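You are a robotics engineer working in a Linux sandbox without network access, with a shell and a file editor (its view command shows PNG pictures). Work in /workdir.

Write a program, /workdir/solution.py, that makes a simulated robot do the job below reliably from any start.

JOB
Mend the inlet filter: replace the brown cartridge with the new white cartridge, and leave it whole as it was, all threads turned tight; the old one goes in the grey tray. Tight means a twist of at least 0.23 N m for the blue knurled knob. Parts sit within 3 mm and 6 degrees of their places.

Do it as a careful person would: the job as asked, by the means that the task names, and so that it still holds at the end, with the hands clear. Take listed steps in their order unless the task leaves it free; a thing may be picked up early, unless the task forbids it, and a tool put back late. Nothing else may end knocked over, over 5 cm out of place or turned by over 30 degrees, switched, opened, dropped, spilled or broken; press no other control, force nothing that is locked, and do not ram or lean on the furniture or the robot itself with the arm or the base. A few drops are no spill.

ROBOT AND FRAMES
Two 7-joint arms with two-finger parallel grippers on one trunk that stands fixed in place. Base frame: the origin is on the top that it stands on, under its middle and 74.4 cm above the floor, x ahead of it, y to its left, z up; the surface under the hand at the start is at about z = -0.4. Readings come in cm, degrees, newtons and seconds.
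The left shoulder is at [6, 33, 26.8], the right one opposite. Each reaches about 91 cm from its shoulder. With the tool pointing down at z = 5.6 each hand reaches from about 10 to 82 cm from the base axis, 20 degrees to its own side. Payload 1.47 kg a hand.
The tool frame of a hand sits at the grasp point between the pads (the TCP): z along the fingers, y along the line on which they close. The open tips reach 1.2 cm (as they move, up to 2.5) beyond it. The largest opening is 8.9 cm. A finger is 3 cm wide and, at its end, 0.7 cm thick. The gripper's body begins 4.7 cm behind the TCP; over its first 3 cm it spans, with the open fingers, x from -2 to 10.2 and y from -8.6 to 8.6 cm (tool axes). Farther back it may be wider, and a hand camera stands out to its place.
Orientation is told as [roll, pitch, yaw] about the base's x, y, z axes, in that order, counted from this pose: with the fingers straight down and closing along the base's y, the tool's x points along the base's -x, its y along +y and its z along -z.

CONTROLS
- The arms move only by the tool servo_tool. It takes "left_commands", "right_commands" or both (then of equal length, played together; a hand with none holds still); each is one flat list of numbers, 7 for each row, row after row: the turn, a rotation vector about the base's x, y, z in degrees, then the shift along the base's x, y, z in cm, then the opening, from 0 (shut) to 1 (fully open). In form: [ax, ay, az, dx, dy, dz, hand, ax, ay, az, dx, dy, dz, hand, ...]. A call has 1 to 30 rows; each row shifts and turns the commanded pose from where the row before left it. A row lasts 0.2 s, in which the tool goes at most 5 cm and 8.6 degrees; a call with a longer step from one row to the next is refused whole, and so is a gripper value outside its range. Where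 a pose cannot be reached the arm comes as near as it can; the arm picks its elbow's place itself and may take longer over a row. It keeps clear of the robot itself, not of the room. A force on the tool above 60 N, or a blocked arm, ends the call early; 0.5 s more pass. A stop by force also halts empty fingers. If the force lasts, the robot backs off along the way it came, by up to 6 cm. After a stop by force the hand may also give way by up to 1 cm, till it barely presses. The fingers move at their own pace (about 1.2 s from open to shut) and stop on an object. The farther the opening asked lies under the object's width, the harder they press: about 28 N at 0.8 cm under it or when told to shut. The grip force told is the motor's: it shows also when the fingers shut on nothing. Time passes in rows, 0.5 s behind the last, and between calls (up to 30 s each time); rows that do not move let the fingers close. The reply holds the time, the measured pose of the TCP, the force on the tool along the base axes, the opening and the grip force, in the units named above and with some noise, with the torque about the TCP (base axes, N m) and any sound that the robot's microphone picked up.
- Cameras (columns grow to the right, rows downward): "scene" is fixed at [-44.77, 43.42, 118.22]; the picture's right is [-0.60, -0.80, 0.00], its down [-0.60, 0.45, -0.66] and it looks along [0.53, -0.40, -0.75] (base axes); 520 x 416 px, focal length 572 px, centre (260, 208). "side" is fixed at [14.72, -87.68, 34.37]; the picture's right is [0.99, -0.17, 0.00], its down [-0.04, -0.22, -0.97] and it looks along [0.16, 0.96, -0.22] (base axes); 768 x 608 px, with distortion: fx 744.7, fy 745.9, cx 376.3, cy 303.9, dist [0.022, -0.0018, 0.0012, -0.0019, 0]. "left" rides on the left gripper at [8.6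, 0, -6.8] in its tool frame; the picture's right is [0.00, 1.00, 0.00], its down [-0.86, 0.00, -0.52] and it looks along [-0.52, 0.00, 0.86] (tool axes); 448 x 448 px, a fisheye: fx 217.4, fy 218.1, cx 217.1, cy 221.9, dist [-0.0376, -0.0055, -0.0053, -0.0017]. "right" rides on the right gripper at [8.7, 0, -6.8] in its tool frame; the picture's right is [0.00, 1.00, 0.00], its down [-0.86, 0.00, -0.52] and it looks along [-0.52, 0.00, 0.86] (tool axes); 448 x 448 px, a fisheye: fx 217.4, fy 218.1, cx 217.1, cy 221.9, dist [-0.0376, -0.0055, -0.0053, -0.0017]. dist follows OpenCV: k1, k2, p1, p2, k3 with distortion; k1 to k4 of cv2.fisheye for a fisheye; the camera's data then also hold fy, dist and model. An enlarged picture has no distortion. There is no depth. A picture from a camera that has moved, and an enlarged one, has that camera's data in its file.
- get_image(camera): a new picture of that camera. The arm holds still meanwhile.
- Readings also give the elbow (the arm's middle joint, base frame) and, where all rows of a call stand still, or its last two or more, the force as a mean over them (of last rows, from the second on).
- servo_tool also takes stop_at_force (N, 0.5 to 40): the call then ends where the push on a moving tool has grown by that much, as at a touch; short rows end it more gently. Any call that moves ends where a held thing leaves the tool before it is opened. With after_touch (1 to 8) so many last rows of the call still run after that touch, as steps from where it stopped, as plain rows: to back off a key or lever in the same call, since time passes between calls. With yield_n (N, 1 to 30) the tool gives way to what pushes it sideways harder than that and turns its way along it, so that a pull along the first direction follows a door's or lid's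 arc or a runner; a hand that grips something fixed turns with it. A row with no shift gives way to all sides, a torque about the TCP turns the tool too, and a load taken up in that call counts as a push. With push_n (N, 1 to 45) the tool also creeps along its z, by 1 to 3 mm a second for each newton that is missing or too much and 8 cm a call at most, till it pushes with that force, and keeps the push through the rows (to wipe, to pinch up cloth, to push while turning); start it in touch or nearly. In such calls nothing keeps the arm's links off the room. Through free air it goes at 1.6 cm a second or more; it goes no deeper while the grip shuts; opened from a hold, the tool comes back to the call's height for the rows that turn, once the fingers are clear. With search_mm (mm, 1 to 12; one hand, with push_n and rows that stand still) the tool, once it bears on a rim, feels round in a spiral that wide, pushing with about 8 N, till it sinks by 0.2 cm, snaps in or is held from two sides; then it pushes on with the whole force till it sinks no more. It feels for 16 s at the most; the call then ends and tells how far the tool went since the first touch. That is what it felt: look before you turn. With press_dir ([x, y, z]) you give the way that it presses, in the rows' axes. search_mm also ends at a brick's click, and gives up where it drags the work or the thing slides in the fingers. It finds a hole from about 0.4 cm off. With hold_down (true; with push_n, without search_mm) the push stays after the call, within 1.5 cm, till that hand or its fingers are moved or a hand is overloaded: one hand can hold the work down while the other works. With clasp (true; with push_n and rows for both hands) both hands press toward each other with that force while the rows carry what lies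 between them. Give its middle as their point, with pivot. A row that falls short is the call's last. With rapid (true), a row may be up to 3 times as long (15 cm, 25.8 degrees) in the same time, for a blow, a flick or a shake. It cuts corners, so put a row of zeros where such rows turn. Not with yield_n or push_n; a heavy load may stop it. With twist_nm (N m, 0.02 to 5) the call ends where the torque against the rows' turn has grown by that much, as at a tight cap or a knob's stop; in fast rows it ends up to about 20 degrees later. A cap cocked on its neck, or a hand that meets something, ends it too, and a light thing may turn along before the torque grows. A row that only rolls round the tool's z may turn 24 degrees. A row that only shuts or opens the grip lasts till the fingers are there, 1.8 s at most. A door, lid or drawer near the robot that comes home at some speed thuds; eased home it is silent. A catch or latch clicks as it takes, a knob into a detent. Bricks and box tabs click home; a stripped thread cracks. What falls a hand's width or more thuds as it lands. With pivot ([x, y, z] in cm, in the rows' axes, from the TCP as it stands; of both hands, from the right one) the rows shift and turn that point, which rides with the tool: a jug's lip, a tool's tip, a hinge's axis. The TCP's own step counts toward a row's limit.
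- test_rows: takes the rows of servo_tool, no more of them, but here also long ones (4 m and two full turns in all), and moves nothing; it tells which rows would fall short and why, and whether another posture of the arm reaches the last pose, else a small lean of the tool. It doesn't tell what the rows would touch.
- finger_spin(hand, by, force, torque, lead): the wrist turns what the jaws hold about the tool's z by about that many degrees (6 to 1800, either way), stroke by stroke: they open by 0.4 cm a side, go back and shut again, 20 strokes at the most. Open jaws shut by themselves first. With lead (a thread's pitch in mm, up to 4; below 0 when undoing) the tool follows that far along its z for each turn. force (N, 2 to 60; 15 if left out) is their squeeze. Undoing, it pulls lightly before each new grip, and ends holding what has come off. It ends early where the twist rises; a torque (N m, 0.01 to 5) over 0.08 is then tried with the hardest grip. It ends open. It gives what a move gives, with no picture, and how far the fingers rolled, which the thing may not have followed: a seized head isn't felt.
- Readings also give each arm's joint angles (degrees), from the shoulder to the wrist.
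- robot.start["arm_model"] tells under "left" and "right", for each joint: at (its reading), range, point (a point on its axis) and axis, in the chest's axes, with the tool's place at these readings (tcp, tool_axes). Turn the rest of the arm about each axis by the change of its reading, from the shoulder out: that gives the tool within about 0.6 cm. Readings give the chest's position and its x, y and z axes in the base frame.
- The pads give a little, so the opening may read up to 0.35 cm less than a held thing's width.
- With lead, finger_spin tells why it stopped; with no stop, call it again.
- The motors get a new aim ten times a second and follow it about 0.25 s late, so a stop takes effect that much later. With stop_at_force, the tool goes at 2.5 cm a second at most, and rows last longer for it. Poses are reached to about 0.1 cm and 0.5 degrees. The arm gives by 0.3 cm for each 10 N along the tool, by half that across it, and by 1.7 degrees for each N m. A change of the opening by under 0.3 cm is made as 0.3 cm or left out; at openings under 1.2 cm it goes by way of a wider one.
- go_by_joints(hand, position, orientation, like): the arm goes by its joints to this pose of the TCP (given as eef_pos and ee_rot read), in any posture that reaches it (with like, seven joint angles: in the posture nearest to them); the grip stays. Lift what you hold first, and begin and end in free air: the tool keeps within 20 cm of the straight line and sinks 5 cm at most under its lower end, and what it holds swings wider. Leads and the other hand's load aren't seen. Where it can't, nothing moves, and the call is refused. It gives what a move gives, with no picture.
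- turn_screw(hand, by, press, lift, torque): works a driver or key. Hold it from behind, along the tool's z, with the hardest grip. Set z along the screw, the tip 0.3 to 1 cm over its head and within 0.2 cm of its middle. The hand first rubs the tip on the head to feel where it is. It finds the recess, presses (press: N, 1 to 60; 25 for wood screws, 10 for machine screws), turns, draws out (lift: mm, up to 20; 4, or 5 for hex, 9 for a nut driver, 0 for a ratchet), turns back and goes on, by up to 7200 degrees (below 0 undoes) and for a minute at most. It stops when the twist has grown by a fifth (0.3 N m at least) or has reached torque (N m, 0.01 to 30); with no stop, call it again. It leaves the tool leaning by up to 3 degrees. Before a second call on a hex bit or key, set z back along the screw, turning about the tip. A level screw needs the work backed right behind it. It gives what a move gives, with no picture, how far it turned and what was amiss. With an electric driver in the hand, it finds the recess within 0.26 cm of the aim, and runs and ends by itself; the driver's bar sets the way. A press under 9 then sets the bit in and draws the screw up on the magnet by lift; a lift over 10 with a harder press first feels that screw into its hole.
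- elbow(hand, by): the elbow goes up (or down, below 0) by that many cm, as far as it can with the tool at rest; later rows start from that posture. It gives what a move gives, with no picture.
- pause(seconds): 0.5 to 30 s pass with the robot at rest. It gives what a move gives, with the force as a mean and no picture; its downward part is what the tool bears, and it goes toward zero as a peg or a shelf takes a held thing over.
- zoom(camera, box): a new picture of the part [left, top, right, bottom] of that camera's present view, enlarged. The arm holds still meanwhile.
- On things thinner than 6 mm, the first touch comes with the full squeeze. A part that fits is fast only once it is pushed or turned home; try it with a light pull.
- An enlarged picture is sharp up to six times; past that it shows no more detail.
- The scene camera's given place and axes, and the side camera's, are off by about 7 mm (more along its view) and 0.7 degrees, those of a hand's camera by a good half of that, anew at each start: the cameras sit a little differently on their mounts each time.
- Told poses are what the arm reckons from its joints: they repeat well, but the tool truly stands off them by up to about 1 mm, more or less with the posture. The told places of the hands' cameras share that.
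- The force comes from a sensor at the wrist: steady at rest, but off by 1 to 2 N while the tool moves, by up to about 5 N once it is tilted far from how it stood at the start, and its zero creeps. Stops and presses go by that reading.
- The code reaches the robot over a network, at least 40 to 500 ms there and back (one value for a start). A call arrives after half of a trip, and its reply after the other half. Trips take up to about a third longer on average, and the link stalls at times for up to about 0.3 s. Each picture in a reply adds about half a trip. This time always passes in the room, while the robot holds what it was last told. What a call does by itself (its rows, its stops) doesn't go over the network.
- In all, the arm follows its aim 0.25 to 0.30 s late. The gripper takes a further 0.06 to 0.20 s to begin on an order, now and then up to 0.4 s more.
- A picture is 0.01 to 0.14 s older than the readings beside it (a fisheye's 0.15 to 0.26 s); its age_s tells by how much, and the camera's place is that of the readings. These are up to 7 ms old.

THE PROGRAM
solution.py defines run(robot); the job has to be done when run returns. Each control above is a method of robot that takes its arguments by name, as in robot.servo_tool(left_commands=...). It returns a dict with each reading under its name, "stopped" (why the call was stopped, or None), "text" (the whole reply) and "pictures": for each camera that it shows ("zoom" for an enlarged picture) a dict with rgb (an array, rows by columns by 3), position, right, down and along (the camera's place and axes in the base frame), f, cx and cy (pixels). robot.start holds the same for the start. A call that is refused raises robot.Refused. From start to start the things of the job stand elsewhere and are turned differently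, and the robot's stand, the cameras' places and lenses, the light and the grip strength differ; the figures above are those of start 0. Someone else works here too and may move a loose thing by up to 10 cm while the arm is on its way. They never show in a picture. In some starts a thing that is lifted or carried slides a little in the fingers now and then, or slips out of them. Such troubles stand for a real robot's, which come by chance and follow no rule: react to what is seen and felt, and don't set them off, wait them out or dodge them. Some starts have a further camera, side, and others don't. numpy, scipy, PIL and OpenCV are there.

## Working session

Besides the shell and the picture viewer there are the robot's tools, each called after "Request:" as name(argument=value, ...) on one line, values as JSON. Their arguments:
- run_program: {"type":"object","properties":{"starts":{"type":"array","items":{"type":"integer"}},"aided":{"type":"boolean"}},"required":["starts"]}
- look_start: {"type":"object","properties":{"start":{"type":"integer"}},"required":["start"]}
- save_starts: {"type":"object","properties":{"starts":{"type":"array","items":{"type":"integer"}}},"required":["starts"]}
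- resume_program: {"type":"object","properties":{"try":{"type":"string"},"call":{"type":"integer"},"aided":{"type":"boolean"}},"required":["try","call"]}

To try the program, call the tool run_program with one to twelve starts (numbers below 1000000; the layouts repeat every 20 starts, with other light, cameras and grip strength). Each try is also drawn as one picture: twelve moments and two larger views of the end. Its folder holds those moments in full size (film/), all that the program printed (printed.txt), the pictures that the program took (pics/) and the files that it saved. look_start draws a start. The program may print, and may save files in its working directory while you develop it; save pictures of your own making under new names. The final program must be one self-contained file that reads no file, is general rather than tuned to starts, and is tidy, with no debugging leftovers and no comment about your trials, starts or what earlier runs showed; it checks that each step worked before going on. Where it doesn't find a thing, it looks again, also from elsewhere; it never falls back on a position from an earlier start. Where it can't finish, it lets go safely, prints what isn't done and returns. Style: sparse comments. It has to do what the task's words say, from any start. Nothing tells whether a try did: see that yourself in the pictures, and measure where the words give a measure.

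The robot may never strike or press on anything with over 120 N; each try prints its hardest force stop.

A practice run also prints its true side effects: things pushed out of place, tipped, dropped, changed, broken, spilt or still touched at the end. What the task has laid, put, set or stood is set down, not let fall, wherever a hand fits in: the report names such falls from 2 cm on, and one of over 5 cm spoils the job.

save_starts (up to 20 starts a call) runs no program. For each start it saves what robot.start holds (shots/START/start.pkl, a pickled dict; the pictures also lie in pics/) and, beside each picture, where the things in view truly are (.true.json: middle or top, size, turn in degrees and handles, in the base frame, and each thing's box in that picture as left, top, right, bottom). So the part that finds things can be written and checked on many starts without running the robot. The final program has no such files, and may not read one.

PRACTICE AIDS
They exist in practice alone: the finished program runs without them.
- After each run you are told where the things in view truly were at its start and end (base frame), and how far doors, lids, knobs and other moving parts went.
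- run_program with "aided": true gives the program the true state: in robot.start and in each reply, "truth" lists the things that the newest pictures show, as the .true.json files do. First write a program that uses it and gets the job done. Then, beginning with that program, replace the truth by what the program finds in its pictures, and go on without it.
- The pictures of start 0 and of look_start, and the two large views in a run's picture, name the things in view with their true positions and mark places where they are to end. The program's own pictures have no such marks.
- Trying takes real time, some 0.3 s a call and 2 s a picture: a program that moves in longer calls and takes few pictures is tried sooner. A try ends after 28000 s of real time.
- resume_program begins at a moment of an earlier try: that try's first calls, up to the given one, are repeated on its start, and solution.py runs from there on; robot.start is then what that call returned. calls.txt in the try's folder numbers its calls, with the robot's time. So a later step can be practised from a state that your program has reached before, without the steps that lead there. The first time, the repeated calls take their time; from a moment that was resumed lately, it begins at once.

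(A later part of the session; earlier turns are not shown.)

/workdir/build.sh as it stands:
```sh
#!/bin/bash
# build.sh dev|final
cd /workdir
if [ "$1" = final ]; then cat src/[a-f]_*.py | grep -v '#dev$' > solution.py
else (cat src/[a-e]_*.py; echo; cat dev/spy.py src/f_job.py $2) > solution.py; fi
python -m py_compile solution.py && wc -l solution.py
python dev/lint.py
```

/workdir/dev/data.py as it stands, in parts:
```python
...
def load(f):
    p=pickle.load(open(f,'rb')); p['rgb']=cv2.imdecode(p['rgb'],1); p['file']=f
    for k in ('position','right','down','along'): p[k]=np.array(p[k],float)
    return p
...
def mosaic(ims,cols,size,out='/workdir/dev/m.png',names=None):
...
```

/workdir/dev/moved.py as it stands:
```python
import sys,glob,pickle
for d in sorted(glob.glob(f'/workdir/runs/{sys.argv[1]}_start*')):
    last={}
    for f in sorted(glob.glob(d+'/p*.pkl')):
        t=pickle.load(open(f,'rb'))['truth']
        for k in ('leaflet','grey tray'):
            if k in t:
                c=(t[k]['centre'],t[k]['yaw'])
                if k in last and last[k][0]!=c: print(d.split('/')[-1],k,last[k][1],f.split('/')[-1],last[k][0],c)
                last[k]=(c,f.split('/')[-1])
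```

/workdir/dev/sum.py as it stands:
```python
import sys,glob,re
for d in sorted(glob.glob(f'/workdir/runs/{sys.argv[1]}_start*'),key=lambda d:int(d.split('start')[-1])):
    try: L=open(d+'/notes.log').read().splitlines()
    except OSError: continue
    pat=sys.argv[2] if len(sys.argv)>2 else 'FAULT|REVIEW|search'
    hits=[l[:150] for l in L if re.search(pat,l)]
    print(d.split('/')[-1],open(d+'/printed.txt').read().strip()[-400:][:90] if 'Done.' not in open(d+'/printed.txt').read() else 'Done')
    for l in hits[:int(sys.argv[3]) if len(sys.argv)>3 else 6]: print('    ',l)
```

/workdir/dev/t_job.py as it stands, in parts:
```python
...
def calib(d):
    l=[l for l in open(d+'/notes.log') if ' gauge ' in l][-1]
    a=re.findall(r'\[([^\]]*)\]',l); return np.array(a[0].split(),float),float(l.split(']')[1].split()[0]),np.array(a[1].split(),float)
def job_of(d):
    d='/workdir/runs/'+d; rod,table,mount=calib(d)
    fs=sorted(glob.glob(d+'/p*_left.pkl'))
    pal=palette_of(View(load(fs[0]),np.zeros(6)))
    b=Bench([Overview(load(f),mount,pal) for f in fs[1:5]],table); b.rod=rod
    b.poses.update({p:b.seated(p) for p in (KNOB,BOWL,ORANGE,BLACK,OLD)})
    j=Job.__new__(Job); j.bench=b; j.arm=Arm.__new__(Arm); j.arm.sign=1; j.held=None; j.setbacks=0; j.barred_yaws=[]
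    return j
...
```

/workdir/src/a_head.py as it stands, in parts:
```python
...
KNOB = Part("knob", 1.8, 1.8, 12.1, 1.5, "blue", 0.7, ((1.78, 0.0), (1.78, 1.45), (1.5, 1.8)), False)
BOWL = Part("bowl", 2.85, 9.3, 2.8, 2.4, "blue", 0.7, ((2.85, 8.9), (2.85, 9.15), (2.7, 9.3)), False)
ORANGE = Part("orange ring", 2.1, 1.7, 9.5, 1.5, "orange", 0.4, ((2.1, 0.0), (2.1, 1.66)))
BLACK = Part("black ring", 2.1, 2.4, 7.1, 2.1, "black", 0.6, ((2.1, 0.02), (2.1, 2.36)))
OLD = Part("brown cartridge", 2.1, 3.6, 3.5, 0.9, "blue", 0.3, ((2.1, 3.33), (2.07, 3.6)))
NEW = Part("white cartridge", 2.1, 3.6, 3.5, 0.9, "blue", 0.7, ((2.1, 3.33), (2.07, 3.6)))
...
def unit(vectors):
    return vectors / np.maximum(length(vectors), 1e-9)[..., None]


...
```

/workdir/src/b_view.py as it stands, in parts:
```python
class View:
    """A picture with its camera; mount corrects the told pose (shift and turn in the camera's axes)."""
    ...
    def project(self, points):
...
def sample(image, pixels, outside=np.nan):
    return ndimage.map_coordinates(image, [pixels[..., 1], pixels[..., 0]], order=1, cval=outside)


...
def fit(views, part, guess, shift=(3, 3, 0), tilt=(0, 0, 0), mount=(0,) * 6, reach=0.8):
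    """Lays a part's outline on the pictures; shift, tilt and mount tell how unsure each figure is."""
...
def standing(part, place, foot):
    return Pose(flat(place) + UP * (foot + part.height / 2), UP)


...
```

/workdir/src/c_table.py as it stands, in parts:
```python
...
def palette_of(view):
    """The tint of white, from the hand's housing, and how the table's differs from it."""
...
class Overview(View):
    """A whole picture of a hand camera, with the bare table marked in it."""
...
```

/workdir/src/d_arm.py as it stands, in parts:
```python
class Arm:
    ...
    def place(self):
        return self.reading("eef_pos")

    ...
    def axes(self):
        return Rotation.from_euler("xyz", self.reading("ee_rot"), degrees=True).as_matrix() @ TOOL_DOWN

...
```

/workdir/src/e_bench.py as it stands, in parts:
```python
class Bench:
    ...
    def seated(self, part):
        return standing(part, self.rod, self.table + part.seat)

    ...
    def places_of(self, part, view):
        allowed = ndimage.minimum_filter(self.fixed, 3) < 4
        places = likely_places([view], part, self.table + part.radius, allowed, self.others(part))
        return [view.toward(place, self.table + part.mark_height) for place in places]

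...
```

Request:
run_program(starts=[322,402,407,410,411,412,414,415,416,417,418,419])

```text
start 322: the program ran to its end; ended at 750 s after 374 calls; force stops 0; side effects: none; picture: runs/037_start322/film.png
truly, at the start (base frame, cm): white cartridge middle [13.5, -2.9, 1.3], turned 114.0 degrees; black carbon ring middle [15.5, 14.6, 7.8], turned -87.0 degrees; orange softener ring middle [15.5, 14.6, 9.9], turned -87.0 degrees; clear filter bowl middle [15.5, 14.6, 7.0], turned -87.0 degrees; blue knurled knob middle [15.5, 14.6, 12.8], turned -149.0 degrees; brown cartridge middle [15.5, 14.6, 4.8], turned -87.0 degrees; scrap top [19.4, -17.3, -0.1], turned -87.0 degrees; leaflet middle [41.0, 24.6, 12.8], turned -106.0 degrees; grey tray middle [19.4, -17.3, 1.0], turned -87.0 degrees
truly, at the end (base frame, cm): white cartridge middle [15.5, 14.5, 4.8], turned 114.0 degrees; black carbon ring middle [15.5, 14.5, 7.8], turned -43.0 degrees; orange softener ring middle [15.6, 14.6, 9.9], turned -87.0 degrees; clear filter bowl middle [15.6, 14.6, 7.0], turned -88.0 degrees; blue knurled knob middle [15.5, 14.6, 12.5], turned 28.0 degrees; brown cartridge middle [20.0, -17.0, 1.7], turned -87.0 degrees; scrap top [19.4, -17.3, -0.1], turned -87.0 degrees; leaflet middle [40.9, 24.8, 12.8], turned -106.0 degrees; grey tray middle [19.4, -17.3, 1.0], turned -87.0 degrees
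The knob took a twist of 0.44 N m, 0.55 at the peak.
Done.

start 402: the program ran to its end; ended at 1505 s after 1181 calls; force stops 0; side effects: none; picture: runs/037_start402/film.png
truly, at the start (base frame, cm): white cartridge middle [13.5, -2.9, 1.3], turned 114.0 degrees; black carbon ring middle [15.5, 14.6, 7.8], turned -87.0 degrees; orange softener ring middle [15.5, 14.6, 9.9], turned -87.0 degrees; clear filter bowl middle [15.5, 14.6, 7.0], turned -87.0 degrees; blue knurled knob middle [15.5, 14.6, 12.8], turned -149.0 degrees; brown cartridge middle [15.5, 14.6, 4.8], turned -87.0 degrees; scrap top [19.4, -17.3, -0.1], turned -87.0 degrees; leaflet middle [41.0, 24.6, 12.8], turned -106.0 degrees
truly, at the end (base frame, cm): white cartridge middle [15.5, 14.5, 4.8], turned 139.0 degrees; black carbon ring middle [21.3, 10.4, 0.7], turned -160.0 degrees; orange softener ring middle [27.1, 43.0, 0.4], turned -175.0 degrees; clear filter bowl middle [23.0, 0.1, 4.2], turned -35.0 degrees; blue knurled knob middle [32.2, -7.9, 0.4], turned -99.0 degrees; brown cartridge middle [21.3, -13.4, 1.7], turned -67.0 degrees; scrap top [19.4, -17.3, -0.1], turned -87.0 degrees; leaflet middle [41.9, 23.9, 12.8], turned -102.0 degrees; grey tray middle [19.4, -17.3, 1.0], turned -87.0 degrees
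Stopped, as the black ring was not found. Not done: put on the black ring; put on the orange ring; put on the bowl; screw the knob tight; have the brown cartridge in the tray.

start 407: the program ran to its end; ended at 696 s after 378 calls; force stops 0; side effects: none; picture: runs/037_start407/film.png
truly, at the start (base frame, cm): white cartridge middle [10.0, 6.2, 1.1], turned 34.0 degrees; black carbon ring middle [18.8, 17.1, 7.6], turned -97.0 degrees; orange softener ring middle [18.8, 17.1, 9.6], turned -97.0 degrees; clear filter bowl middle [18.8, 17.1, 6.7], turned -97.0 degrees; blue knurled knob middle [18.8, 17.1, 12.3], turned 115.0 degrees; brown cartridge middle [18.8, 17.1, 4.6], turned -97.0 degrees; scrap top [17.0, -14.9, -0.3], turned -97.0 degrees; leaflet middle [44.7, 27.5, 12.5], turned -83.0 degrees; grey tray middle [17.0, -14.9, 0.8], turned -97.0 degrees
truly, at the end (base frame, cm): white cartridge middle [18.8, 17.0, 4.6], turned 33.0 degrees; black carbon ring middle [18.8, 17.0, 7.6], turned -96.0 degrees; orange softener ring middle [18.8, 17.1, 9.6], turned -96.0 degrees; clear filter bowl middle [18.9, 17.1, 6.7], turned -97.0 degrees; blue knurled knob middle [18.8, 17.1, 12.3], turned -90.0 degrees; brown cartridge middle [17.1, -15.1, 1.5], turned -97.0 degrees; scrap top [17.0, -14.9, -0.3], turned -97.0 degrees; grey tray middle [17.0, -14.9, 0.8], turned -97.0 degrees; leaflet middle [44.7, 27.5, 12.5], turned -83.0 degrees
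The knob took a twist of 0.45 N m, 0.56 at the peak.
Done.

start 410: the program ran to its end; ended at 747 s after 383 calls; force stops 0; side effects: none; picture: runs/037_start410/film.png
truly, at the start (base frame, cm): white cartridge middle [12.4, 4.2, 1.7], turned 33.0 degrees; black carbon ring middle [25.3, 9.0, 8.2], turned -93.0 degrees; orange softener ring middle [25.3, 9.0, 10.3], turned -93.0 degrees; clear filter bowl middle [25.3, 9.0, 7.4], turned -93.0 degrees; blue knurled knob middle [25.3, 9.0, 13.0], turned 154.0 degrees; brown cartridge middle [25.3, 9.0, 5.2], turned -93.0 degrees; scrap top [25.9, -23.0, 0.3], turned -93.0 degrees; leaflet middle [60.7, 18.4, 13.2], turned -112.0 degrees; grey tray middle [25.9, -23.0, 1.4], turned -93.0 degrees
truly, at the end (base frame, cm): white cartridge middle [25.4, 9.0, 5.2], turned 33.0 degrees; black carbon ring middle [25.4, 9.0, 8.2], turned 148.0 degrees; orange softener ring middle [25.3, 9.0, 10.3], turned -137.0 degrees; clear filter bowl middle [25.4, 9.0, 7.4], turned 43.0 degrees; blue knurled knob middle [25.3, 9.0, 12.9], turned -34.0 degrees; brown cartridge middle [26.1, -22.9, 2.1], turned -93.0 degrees; scrap top [25.9, -23.0, 0.3], turned -93.0 degrees; grey tray middle [25.9, -23.0, 1.4], turned -93.0 degrees
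The knob took a twist of 0.38 N m, 0.57 at the peak.
Done.

start 411: the program ran to its end; ended at 640 s after 377 calls; force stops 0; side effects: none; picture: runs/037_start411/film.png
truly, at the start (base frame, cm): white cartridge middle [15.5, 7.8, 1.0], turned 54.0 degrees; black carbon ring middle [23.2, 12.9, 7.5], turned -86.0 degrees; orange softener ring middle [23.2, 12.9, 9.6], turned -86.0 degrees; clear filter bowl middle [23.2, 12.9, 6.7], turned -86.0 degrees; blue knurled knob middle [23.2, 12.9, 12.2], turned -86.0 degrees; brown cartridge middle [23.2, 12.9, 4.5], turned -86.0 degrees; scrap top [27.5, -18.9, -0.4], turned -86.0 degrees; leaflet middle [56.9, 18.6, 12.5], turned -77.0 degrees; grey tray middle [27.5, -18.9, 0.7], turned -86.0 degrees
truly, at the end (base frame, cm): white cartridge middle [23.1, 12.9, 4.5], turned 99.0 degrees; black carbon ring middle [23.1, 12.9, 7.5], turned -86.0 degrees; orange softener ring middle [23.1, 12.8, 9.6], turned -86.0 degrees; clear filter bowl middle [23.1, 13.0, 6.7], turned -86.0 degrees; blue knurled knob middle [23.2, 12.9, 12.2], turned 101.0 degrees; brown cartridge middle [27.9, -19.1, 1.4], turned -86.0 degrees; scrap top [27.5, -18.9, -0.4], turned -86.0 degrees; grey tray middle [27.5, -18.9, 0.7], turned -86.0 degrees; leaflet middle [56.9, 18.6, 12.5], turned -77.0 degrees
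The knob took a twist of 0.61 N m, 0.67 at the peak.
Done.

start 412: the program ran to its end; ended at 643 s after 368 calls; force stops 0; side effects: none; picture: runs/037_start412/film.png
truly, at the start (base frame, cm): white cartridge middle [14.9, 12.5, 0.9], turned 42.0 degrees; black carbon ring middle [21.9, 4.7, 7.4], turned -95.0 degrees; orange softener ring middle [21.9, 4.7, 9.4], turned -95.0 degrees; clear filter bowl middle [21.9, 4.7, 6.5], turned -95.0 degrees; blue knurled knob middle [21.9, 4.7, 12.2], turned -139.0 degrees; brown cartridge middle [21.9, 4.7, 4.4], turned -95.0 degrees; scrap top [21.7, -16.9, -0.5], turned 155.0 degrees; grey tray middle [21.7, -16.9, 0.6], turned 155.0 degrees; leaflet middle [62.1, -0.9, 12.3], turned -94.0 degrees
truly, at the end (base frame, cm): white cartridge middle [21.9, 4.7, 4.4], turned 27.0 degrees; black carbon ring middle [22.0, 4.7, 7.4], turned -135.0 degrees; orange softener ring middle [22.0, 4.8, 9.4], turned -96.0 degrees; clear filter bowl middle [21.9, 4.7, 6.5], turned -96.0 degrees; blue knurled knob middle [21.9, 4.7, 12.1], turned 37.0 degrees; brown cartridge middle [22.0, -17.0, 1.3], turned -98.0 degrees; scrap top [21.7, -17.0, -0.5], turned 155.0 degrees; grey tray middle [21.7, -17.0, 0.6], turned 155.0 degrees; leaflet middle [62.1, -0.9, 12.3], turned -94.0 degrees
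The knob took a twist of 0.42 N m, 0.65 at the peak.
Done.

start 414: the program ran to its end; ended at 689 s after 371 calls; force stops 0; side effects: none; picture: runs/037_start414/film.png
truly, at the start (base frame, cm): white cartridge middle [35.7, 1.0, 1.4], turned 103.0 degrees; black carbon ring middle [26.6, 7.1, 7.9], turned -97.0 degrees; orange softener ring middle [26.6, 7.1, 10.0], turned -97.0 degrees; clear filter bowl middle [26.6, 7.1, 7.1], turned -97.0 degrees; blue knurled knob middle [26.6, 7.1, 12.8], turned 77.0 degrees; brown cartridge middle [26.6, 7.1, 4.9], turned -97.0 degrees; scrap top [24.9, -24.9, 0.0], turned -97.0 degrees; grey tray middle [24.9, -24.9, 1.1], turned -97.0 degrees; leaflet middle [60.5, -5.9, 12.9], turned -114.0 degrees
truly, at the end (base frame, cm): white cartridge middle [26.6, 7.1, 4.9], turned 103.0 degrees; black carbon ring middle [26.7, 7.1, 7.9], turned -37.0 degrees; orange softener ring middle [26.6, 7.1, 10.0], turned -97.0 degrees; clear filter bowl middle [26.6, 7.1, 7.1], turned -81.0 degrees; blue knurled knob middle [26.6, 7.1, 12.6], turned 73.0 degrees; brown cartridge middle [25.1, -25.1, 1.8], turned -97.0 degrees; scrap top [24.9, -24.9, 0.0], turned -97.0 degrees; leaflet middle [60.5, -5.9, 12.9], turned -114.0 degrees; grey tray middle [24.9, -24.9, 1.1], turned -97.0 degrees
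The knob took a twist of 0.47 N m, 0.65 at the peak.
Done.

start 415: the program ran to its end; ended at 694 s after 409 calls; force stops 0; side effects: none; picture: runs/037_start415/film.png
truly, at the start (base frame, cm): white cartridge middle [11.9, 2.0, 1.3], turned -21.0 degrees; black carbon ring middle [24.2, 11.7, 7.8], turned -92.0 degrees; orange softener ring middle [24.2, 11.7, 9.8], turned -92.0 degrees; clear filter bowl middle [24.2, 11.7, 6.9], turned -92.0 degrees; blue knurled knob middle [24.2, 11.7, 12.5], turned -92.0 degrees; brown cartridge middle [24.2, 11.7, 4.8], turned -92.0 degrees; scrap top [33.8, -8.1, -0.1], turned 8.0 degrees; leaflet middle [59.0, 2.8, 12.7], turned -84.0 degrees; grey tray middle [33.8, -8.1, 1.0], turned 8.0 degrees
truly, at the end (base frame, cm): white cartridge middle [24.2, 11.6, 4.8], turned -21.0 degrees; black carbon ring middle [24.2, 11.7, 7.8], turned -91.0 degrees; orange softener ring middle [24.2, 11.7, 9.8], turned -92.0 degrees; clear filter bowl middle [24.2, 11.6, 6.9], turned -63.0 degrees; blue knurled knob middle [24.2, 11.7, 12.5], turned -94.0 degrees; brown cartridge middle [33.9, -8.1, 1.7], turned -93.0 degrees; scrap top [33.8, -8.1, -0.1], turned 8.0 degrees; grey tray middle [33.8, -8.1, 1.0], turned 8.0 degrees; leaflet middle [59.0, 2.8, 12.7], turned -84.0 degrees
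The knob took a twist of 0.32 N m, 0.38 at the peak.
Done.

start 416: the program ran to its end; ended at 640 s after 357 calls; force stops 0; side effects: none; picture: runs/037_start416/film.png
truly, at the start (base frame, cm): white cartridge middle [29.7, 17.2, 1.1], turned -24.0 degrees; black carbon ring middle [21.9, 25.3, 7.6], turned -91.0 degrees; orange softener ring middle [21.9, 25.3, 9.6], turned -91.0 degrees; clear filter bowl middle [21.9, 25.3, 6.7], turned -91.0 degrees; blue knurled knob middle [21.9, 25.3, 12.6], turned -127.0 degrees; brown cartridge middle [21.9, 25.3, 4.6], turned -91.0 degrees; scrap top [23.2, -6.7, -0.3], turned -91.0 degrees; leaflet middle [61.5, 38.1, 12.6], turned -96.0 degrees; grey tray middle [23.2, -6.7, 0.8], turned -91.0 degrees
truly, at the end (base frame, cm): white cartridge middle [22.0, 25.4, 4.6], turned -23.0 degrees; black carbon ring middle [21.9, 25.4, 7.6], turned -91.0 degrees; orange softener ring middle [21.9, 25.4, 9.6], turned -75.0 degrees; clear filter bowl middle [22.0, 25.5, 6.7], turned -91.0 degrees; blue knurled knob middle [21.9, 25.3, 12.3], turned 52.0 degrees; brown cartridge middle [23.0, -6.9, 1.5], turned -91.0 degrees; scrap top [23.2, -6.7, -0.3], turned -91.0 degrees; grey tray middle [23.2, -6.7, 0.8], turned -91.0 degrees
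The knob took a twist of 0.44 N m, 0.52 at the peak.
Done.

start 417: the program ran to its end; ended at 746 s after 426 calls; force stops 0; side effects: none; picture: runs/037_start417/film.png
truly, at the start (base frame, cm): white cartridge middle [34.0, -21.6, 1.3], turned 88.0 degrees; black carbon ring middle [24.8, 5.9, 7.8], turned -92.0 degrees; orange softener ring middle [24.8, 5.9, 9.9], turned -92.0 degrees; clear filter bowl middle [24.8, 5.9, 7.0], turned -92.0 degrees; blue knurled knob middle [24.8, 5.9, 12.6], turned 20.0 degrees; brown cartridge middle [24.8, 5.9, 4.8], turned -92.0 degrees; scrap top [22.7, -17.7, -0.1], turned -82.0 degrees; leaflet middle [56.4, -4.0, 12.8], turned -76.0 degrees; grey tray middle [22.7, -17.7, 1.0], turned -82.0 degrees
truly, at the end (base frame, cm): white cartridge middle [24.8, 5.8, 4.8], turned 163.0 degrees; black carbon ring middle [24.7, 5.9, 7.8], turned -52.0 degrees; orange softener ring middle [24.7, 5.9, 9.9], turned -77.0 degrees; clear filter bowl middle [24.7, 5.9, 7.0], turned -107.0 degrees; blue knurled knob middle [24.8, 5.9, 12.5], turned 5.0 degrees; brown cartridge middle [23.0, -18.1, 1.7], turned -92.0 degrees; scrap top [22.7, -17.7, -0.1], turned -82.0 degrees; leaflet middle [56.4, -4.0, 12.8], turned -76.0 degrees; grey tray middle [22.7, -17.7, 1.0], turned -82.0 degrees
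The knob took a twist of 0.35 N m, 0.54 at the peak.
Done.

start 418: the program ran to its end; ended at 658 s after 358 calls; force stops 0; side effects: none; picture: runs/037_start418/film.png
truly, at the start (base frame, cm): white cartridge middle [27.4, 0.7, 0.9], turned 148.0 degrees; black carbon ring middle [22.9, 12.1, 7.4], turned -94.0 degrees; orange softener ring middle [22.9, 12.1, 9.4], turned -94.0 degrees; clear filter bowl middle [22.9, 12.1, 6.5], turned -94.0 degrees; blue knurled knob middle [22.9, 12.1, 12.4], turned -159.0 degrees; brown cartridge middle [22.9, 12.1, 4.4], turned -94.0 degrees; scrap top [21.7, -12.9, -0.5], turned 77.0 degrees; leaflet middle [46.5, 15.4, 12.4], turned -86.0 degrees; grey tray middle [21.7, -12.9, 0.6], turned 77.0 degrees
truly, at the end (base frame, cm): white cartridge middle [22.9, 12.0, 4.4], turned 118.0 degrees; black carbon ring middle [22.9, 12.0, 7.4], turned -93.0 degrees; orange softener ring middle [22.9, 12.0, 9.4], turned -94.0 degrees; clear filter bowl middle [22.9, 12.0, 6.5], turned -94.0 degrees; blue knurled knob middle [22.9, 12.1, 12.1], turned 64.0 degrees; brown cartridge middle [21.9, -13.1, 1.3], turned -34.0 degrees; scrap top [21.7, -12.9, -0.5], turned 77.0 degrees; leaflet middle [46.5, 15.4, 12.4], turned -86.0 degrees; grey tray middle [21.7, -12.9, 0.6], turned 77.0 degrees
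The knob took a twist of 0.48 N m, 0.62 at the peak.
Done.

start 419: the program ran to its end; ended at 673 s after 373 calls; force stops 0; side effects: none; picture: runs/037_start419/film.png
truly, at the start (base frame, cm): white cartridge middle [23.4, -8.9, 0.8], turned -163.0 degrees; black carbon ring middle [23.1, 6.0, 7.3], turned -95.0 degrees; orange softener ring middle [23.1, 6.0, 9.4], turned -95.0 degrees; clear filter bowl middle [23.1, 6.0, 6.5], turned -95.0 degrees; blue knurled knob middle [23.1, 6.0, 12.0], turned -95.0 degrees; brown cartridge middle [23.1, 6.0, 4.3], turned -95.0 degrees; scrap top [22.5, -26.0, -0.6], turned -95.0 degrees; leaflet middle [48.1, -6.2, 12.3], turned -114.0 degrees; grey tray middle [22.5, -26.0, 0.5], turned -95.0 degrees
truly, at the end (base frame, cm): white cartridge middle [23.2, 6.0, 4.3], turned -164.0 degrees; black carbon ring middle [23.2, 6.0, 7.3], turned -90.0 degrees; orange softener ring middle [23.1, 6.0, 9.4], turned -34.0 degrees; clear filter bowl middle [23.2, 6.0, 6.5], turned -95.0 degrees; blue knurled knob middle [23.1, 6.0, 12.0], turned -99.0 degrees; brown cartridge middle [23.0, -27.0, 1.2], turned -95.0 degrees; scrap top [22.5, -26.0, -0.6], turned -95.0 degrees; leaflet middle [48.1, -6.2, 12.3], turned -114.0 degrees
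The knob took a twist of 0.37 N m, 0.52 at the peak.
Done.
```

```bash
cd /workdir; cp solution.py dev/final_037.py; grep pause runs/037_start402/calls.txt | awk '{printf "%s ",$1}'; echo; grep -c pause runs/037_start*/calls.txt | sed 's/.*start//;s/.calls.txt//' | tr '\n' ' '; cd dev; python - <<'E'
from data import *
fs=sorted(glob.glob('/workdir/runs/037_start402/pics/*_left.png'),key=lambda f:int(f.split('/')[-1].split('_')[0]))
print(len(fs),fs[-1]); pick=[fs[i] for i in np.linspace(8,len(fs)-1,8).astype(int)]
mosaic([cv2.imread(f)[:,:,::-1] for f in pick],4,280,names=[f.split('/')[-1] for f in pick])
E
cd ..; ./build.sh dev
```

```text
76 95 145 210 218 226 234 310 412 522 634 744 851 963 1073 1178 
322:1 402:16 407:0 410:1 411:0 412:0 414:1 415:0 416:0 417:0 418:0 419:0 73 /workdir/runs/037_start402/pics/1222_left.png
1309 solution.py
```

View /workdir/dev/m.png

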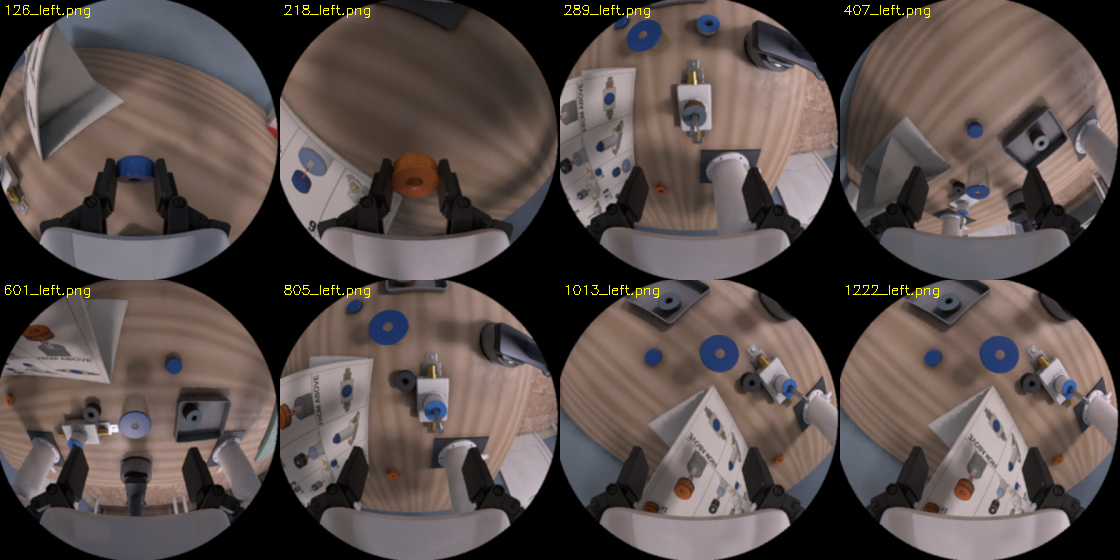

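Request:
run_program(starts=[402,322], aided=true)

```text
start 402: the program ran to its end; ended at 710 s after 395 calls; force stops 0; side effects: none; picture: runs/038_start402/film.png
truly, at the start (base frame, cm): white cartridge middle [13.5, -2.9, 1.3], turned 114.0 degrees; black carbon ring middle [15.5, 14.6, 7.8], turned -87.0 degrees; orange softener ring middle [15.5, 14.6, 9.9], turned -87.0 degrees; clear filter bowl middle [15.5, 14.6, 7.0], turned -87.0 degrees; blue knurled knob middle [15.5, 14.6, 12.8], turned -149.0 degrees; brown cartridge middle [15.5, 14.6, 4.8], turned -87.0 degrees; scrap top [19.4, -17.3, -0.1], turned -87.0 degrees; leaflet middle [41.0, 24.6, 12.8], turned -106.0 degrees
truly, at the end (base frame, cm): white cartridge middle [15.5, 14.5, 4.8], turned 113.0 degrees; black carbon ring middle [15.6, 14.6, 7.8], turned -42.0 degrees; orange softener ring middle [15.5, 14.5, 9.9], turned -89.0 degrees; clear filter bowl middle [15.5, 14.5, 7.0], turned -87.0 degrees; blue knurled knob middle [15.5, 14.6, 12.5], turned 26.0 degrees; brown cartridge middle [20.1, -17.0, 1.7], turned -86.0 degrees; scrap top [19.4, -17.3, -0.1], turned -87.0 degrees; leaflet middle [40.9, 24.7, 12.8], turned -106.0 degrees; grey tray middle [19.4, -17.3, 1.0], turned -87.0 degrees
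The knob took a twist of 0.38 N m, 0.51 at the peak.
Done.

start 322: the program ran to its end; ended at 808 s after 429 calls; force stops 0; side effects: none; picture: runs/038_start322/film.png
truly, at the start (base frame, cm): white cartridge middle [13.5, -2.9, 1.3], turned 114.0 degrees; black carbon ring middle [15.5, 14.6, 7.8], turned -87.0 degrees; orange softener ring middle [15.5, 14.6, 9.9], turned -87.0 degrees; clear filter bowl middle [15.5, 14.6, 7.0], turned -87.0 degrees; blue knurled knob middle [15.5, 14.6, 12.8], turned -149.0 degrees; brown cartridge middle [15.5, 14.6, 4.8], turned -87.0 degrees; scrap top [19.4, -17.3, -0.1], turned -87.0 degrees; leaflet middle [41.0, 24.6, 12.8], turned -106.0 degrees; grey tray middle [19.4, -17.3, 1.0], turned -87.0 degrees
truly, at the end (base frame, cm): white cartridge middle [15.5, 14.5, 4.8], turned 99.0 degrees; black carbon ring middle [15.5, 14.5, 7.8], turned -88.0 degrees; orange softener ring middle [15.5, 14.6, 9.9], turned -87.0 degrees; clear filter bowl middle [15.6, 14.6, 7.0], turned -80.0 degrees; blue knurled knob middle [15.5, 14.6, 12.5], turned 23.0 degrees; brown cartridge middle [20.0, -17.0, 1.7], turned -85.0 degrees; scrap top [19.4, -17.3, -0.1], turned -87.0 degrees; leaflet middle [41.0, 24.6, 12.8], turned -106.0 degrees; grey tray middle [19.4, -17.3, 1.0], turned -87.0 degrees
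The knob took a twist of 0.47 N m, 0.67 at the peak.
Done.
```

```bash
cd /workdir/dev; cat > t_402.py <<'E'
from t_job import *
import json
D='/workdir/runs/037_start402/pics/'
def pic(n,kind):
    p=json.load(open(D+f'{n}_{kind}.json')); p['rgb']=cv2.imread(D+f'{n}_{kind}.png')[:,:,::-1].copy(); return p
j=job_of('038_start402'); b=j.bench; rod,table,mount=calib('/workdir/runs/038_start402')
pal=palette_of(View(load(sorted(glob.glob('/workdir/runs/038_start402/p*_left.pkl'))[0]),np.zeros(6)))
if __name__=='__main__':
    print({k:v for k,v in json.load(open(D+'805_left.json')).items() if k!='dist'})
E
python t_402.py | cut -c1-400; sed -n '1,/^class Pose/p' ../src/b_view.py; python sum.py 038 'FAULT|REVIEW' 6; python moved.py 038
```

```text
{'position': [19.31, 3.23, 28.12], 'right': [-1.0, 0.0023, 0.0046], 'down': [0.0043, 0.8562, 0.5166], 'along': [-0.0027, 0.5166, -0.8562], 'f': 217.4, 'cx': 217.1, 'cy': 221.9, 'fy': 218.1, 'model': 'fisheye', 'age_s': 0.194}


class View:
    """A picture with its camera; mount corrects the told pose (shift and turn in the camera's axes)."""

    def __init__(self, picture, mount):
        self.picture = picture
        self.f = picture["f"]
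        light = np.log(cv2.GaussianBlur(picture["rgb"].astype(np.float32), (0, 0), 0.6) + 10)
        red, green, blue = np.moveaxis(light, 2, 0)
        self.light = light
        self.hues = {"blue": blue - red, "orange": 1.5 * red - 1.2 * green - 0.3 * blue, "black": -light.max(2)}
        self.remount(mount)

    def remount(self, mount):
        told = np.array([self.picture[name] for name in ("right", "down", "along")], float).T
        self.mount = mount
        self.place = self.picture["position"] + told @ mount[:3]
        self.axes = told @ turn(mount[3:])

    def project(self, points):
        picture = self.picture
        local = (points - self.place) @ self.axes
        if picture.get("model") == "fisheye":
            radius = np.maximum(length(local[..., :2]), 1e-9)
            angle = np.minimum(np.arctan2(radius, local[..., 2]), 1.3)
            scale = angle * np.polyval([*picture["dist"][::-1], 1.0], angle ** 2) / radius
        else:
            scale = 1 / np.maximum(local[..., 2], 0.1)
        focal = [self.f, picture.get("fy", self.f)]
        return local[..., :2] * scale[..., None] * focal + [picture["cx"], picture["cy"]]

    def toward(self, point, height):
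        """Where the line of sight to a point has a height."""
        return point + (point - self.place) * (height - point[2]) / (point[2] - self.place[2])


def sample(image, pixels, outside=np.nan):
    return ndimage.map_coordinates(image, [pixels[..., 1], pixels[..., 0]], order=1, cval=outside)


@dataclass
class Pose:
038_start322 Done
     180 FAULT put_on ['white cartridge'] the white cartridge is no longer where it was 
     185 REVIEW white cartridge [13.67 -2.96  1.29] [10.    2.21  1.29] 1.0 ([9.8, 2.2, 1.3], 0)
038_start402 Done
     143 FAULT take_off ['black ring'] the black ring did not come down where it should 
038_start402 leaflet p142_zoom.pkl p148_left.pkl ([41.0, 24.6, 12.8], -106.0) ([40.9, 24.7, 12.8], -106.0)
```

```bash
cd /workdir/dev; grep -E '^14[0-5] ' ../runs/038_start402/calls.log | grep servo | cut -c1-170; grep ' down black' ../runs/038_start402/notes.log; cat > t_402b.py <<'E'
from t_402 import *
true=standing(BLACK,np.array([21.3,10.4,0]),table)
b.poses.update({NEW:b.seated(NEW),BOWL:standing(BOWL,np.array([23,0.1,0]),table),KNOB:standing(KNOB,np.array([32.2,-7.9,0]),table),ORANGE:standing(ORANGE,np.array([27,43,0]),table),OLD:standing(OLD,np.array([21.3,-13.4,0]),table+.4)})
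ns=sorted(int(f.split('/')[-1].split('_')[0]) for f in glob.glob(D+'*_left.png'))
for n in ns[-10:]:
    v=Overview(pic('%03d'%n,'left'),mount,pal); P=b.places_of(BLACK,v)
    print(n,v.place.round(),[tuple(p[:2].round().astype(int).tolist()) for p in P], 'hue %.2f'%(sample(v.hues['black'],v.project(true.centre[None]+[1.3,0,1.2]))[0]-v.plain['black']))
M=[]
for f in sorted(glob.glob(D+'1[0-2]??_zoom.png')):
    v=View(pic(f.split('/')[-1].split('_')[0],'zoom'),mount)
    if unit(true.centre-v.place)@v.axes[:,2]>0.995: M.append(fit([v],BLACK,true,reach=1.5).match)
print(np.array(M))
E
python t_402b.py
```

```text
140 servo_tool 23 t 259.0 [43.09, -6.03, 7.12] [0.1, 0.1, 104.7] F [0.2, 0.1, -0.5] T [-0.02, 0.03, 0.0] w 4.13 27.3 E [21. 24. 51.] J7 -19.0  
143 servo_tool 8 3 t 262.1 [43.58, -6.68, 4.67] [-0.8, 1.2, 104.6] F [0.1, 0.2, -0.7] T [-0.04, 0.01, -0.02] w 4.08 27.0 E [22. 23. 50.] J7 -17.4 stopped in row 8 (left h
145 servo_tool 6 15 t 265.2 [43.68, -6.68, 7.33] [-0.9, 1.4, 104.6] F [0.0, 0.2, -0.9] T [-0.02, 0.01, -0.01] w 4.08 27.7 E [21. 24. 51.] J7 -18.6  {'hardest press of bas
143 down black ring [43.01 -6.04  2.19] 105.0 0.0 2.48
151 down black ring [46.02 -9.02  2.19] 135.0 0.0 0.06
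1027 [13.  5. 28.] [(21, 11), (25, -12), (12, 28), (13, 31)] hue 0.85
1049 [21. -6. 28.] [(22, 11), (13, 35), (15, -17), (26, -13)] hue 0.80
1073 [ 30. -18.  28.] [(14, -13), (13, 30), (13, 35), (14, -19)] hue 0.73
1094 [22. -2. 28.] [(22, 10), (5, 1), (26, -13), (13, 28)] hue 0.76
1116 [25. -3. 28.] [(22, 10), (26, -13), (13, 27), (14, 35)] hue 0.74
1140 [26. 18. 28.] [(22, 11), (20, 15), (47, 1), (13, 37)] hue 0.75
1166 [36.  0. 28.] [(26, -12), (13, 30), (13, 36), (23, 10)] hue 0.52
1178 [ 45. -12.  28.] [(26, -20), (12, 27), (49, 14), (26, -14)] hue 0.67
1201 [22. -2. 28.] [(5, 1), (22, 10), (26, -13), (13, 28)] hue 0.76
1222 [25. -3. 28.] [(22, 10), (13, 28), (26, -13), (14, 35)] hue 0.72
[0.64 0.5  0.79 0.61 0.5  0.74 0.61 0.51]
```

```bash
cd /workdir/dev; cat > t_402c.py <<'E'
from t_402 import *
true=standing(BLACK,np.array([21.3,10.4,0]),table)
V=[]
for f in sorted(glob.glob(D+'1[0-2]??_zoom.png')):
    v=View(pic(f.split('/')[-1].split('_')[0],'zoom'),mount)
    if unit(true.centre-v.place)@v.axes[:,2]>0.995: V.append(v)
def rehue(v,k): v.hues['black']=-v.light.max(2)+k*v.hues['blue']; return v
for k in (0,0.5,1,1.5):
    print(k,np.array([fit([rehue(v,k)],BLACK,true,reach=1.5).match for v in V]),np.array([fit([v],BLACK,true,reach=0.5).match for v in V]))
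mosaic([v.picture['rgb']*1.5 for v in V[:4]],4,220)
E
python t_402c.py
```

```text
0 [0.64 0.5  0.79 0.61 0.5  0.74 0.61 0.51] [0.64 0.5  0.78 0.62 0.5  0.76 0.61 0.53]
0.5 [0.61 0.56 0.79 0.61 0.6  0.79 0.59 0.68] [0.61 0.54 0.78 0.61 0.59 0.79 0.59 0.68]
1 [0.6  0.69 0.79 0.59 0.71 0.78 0.6  0.72] [0.61 0.68 0.79 0.59 0.71 0.8  0.6  0.72]
1.5 [0.62 0.79 0.79 0.64 0.79 0.79 0.64 0.79] [0.62 0.79 0.79 0.62 0.78 0.8  0.62 0.79]
```

View /workdir/dev/m.png

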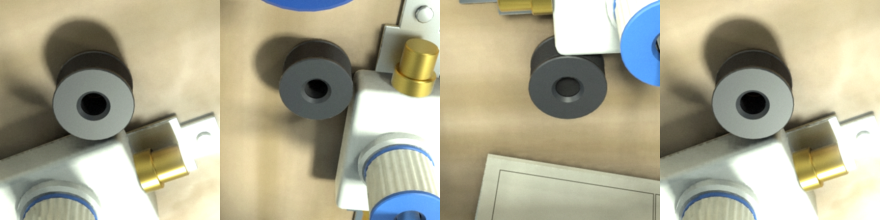

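```bash
cd /workdir && ls && ls src dev && cat build.sh && wc -l src/*.py
```

```text
__pycache__
build.sh
dev
pics
runs
shots
solution.py
src
start0
dev:
aided1.py
all_left.png
all_right.png
all_scene.png
col.py
colstat.py
data.py
drops.py
e1.py
e2.py
e3.py
e4.py
e5.py
e6.py
ed.py
final_032.py
final_037.py
joints.py
land.py
lib0.py
lint.py
m.png
m2.png
mos.py
mounts.pkl
moved.py
probe1.py
probe2.py
roll.py
spy.py
sum.py
t_402.py
t_402b.py
t_402c.py
t_any.py
t_any2.py
t_any3.py
t_any4.py
t_back.py
t_bench.py
t_cal.py
t_cand.py
t_drop.py
t_hand.py
t_held.py
t_job.py
t_park.py
t_survey.py
t_zoom.py
truth.py

src:
a_head.py
b_view.py
c_table.py
d_arm.py
e_bench.py
f_job.py
#!/bin/bash
# build.sh dev|final
cd /workdir
if [ "$1" = final ]; then cat src/[a-f]_*.py | grep -v '#dev$' > solution.py
else (cat src/[a-e]_*.py; echo; cat dev/spy.py src/f_job.py $2) > solution.py; fi
python -m py_compile solution.py && wc -l solution.py
python dev/lint.py
  106 src/a_head.py
  173 src/b_view.py
  128 src/c_table.py
  135 src/d_arm.py
   98 src/e_bench.py
  631 src/f_job.py
 1271 total
```

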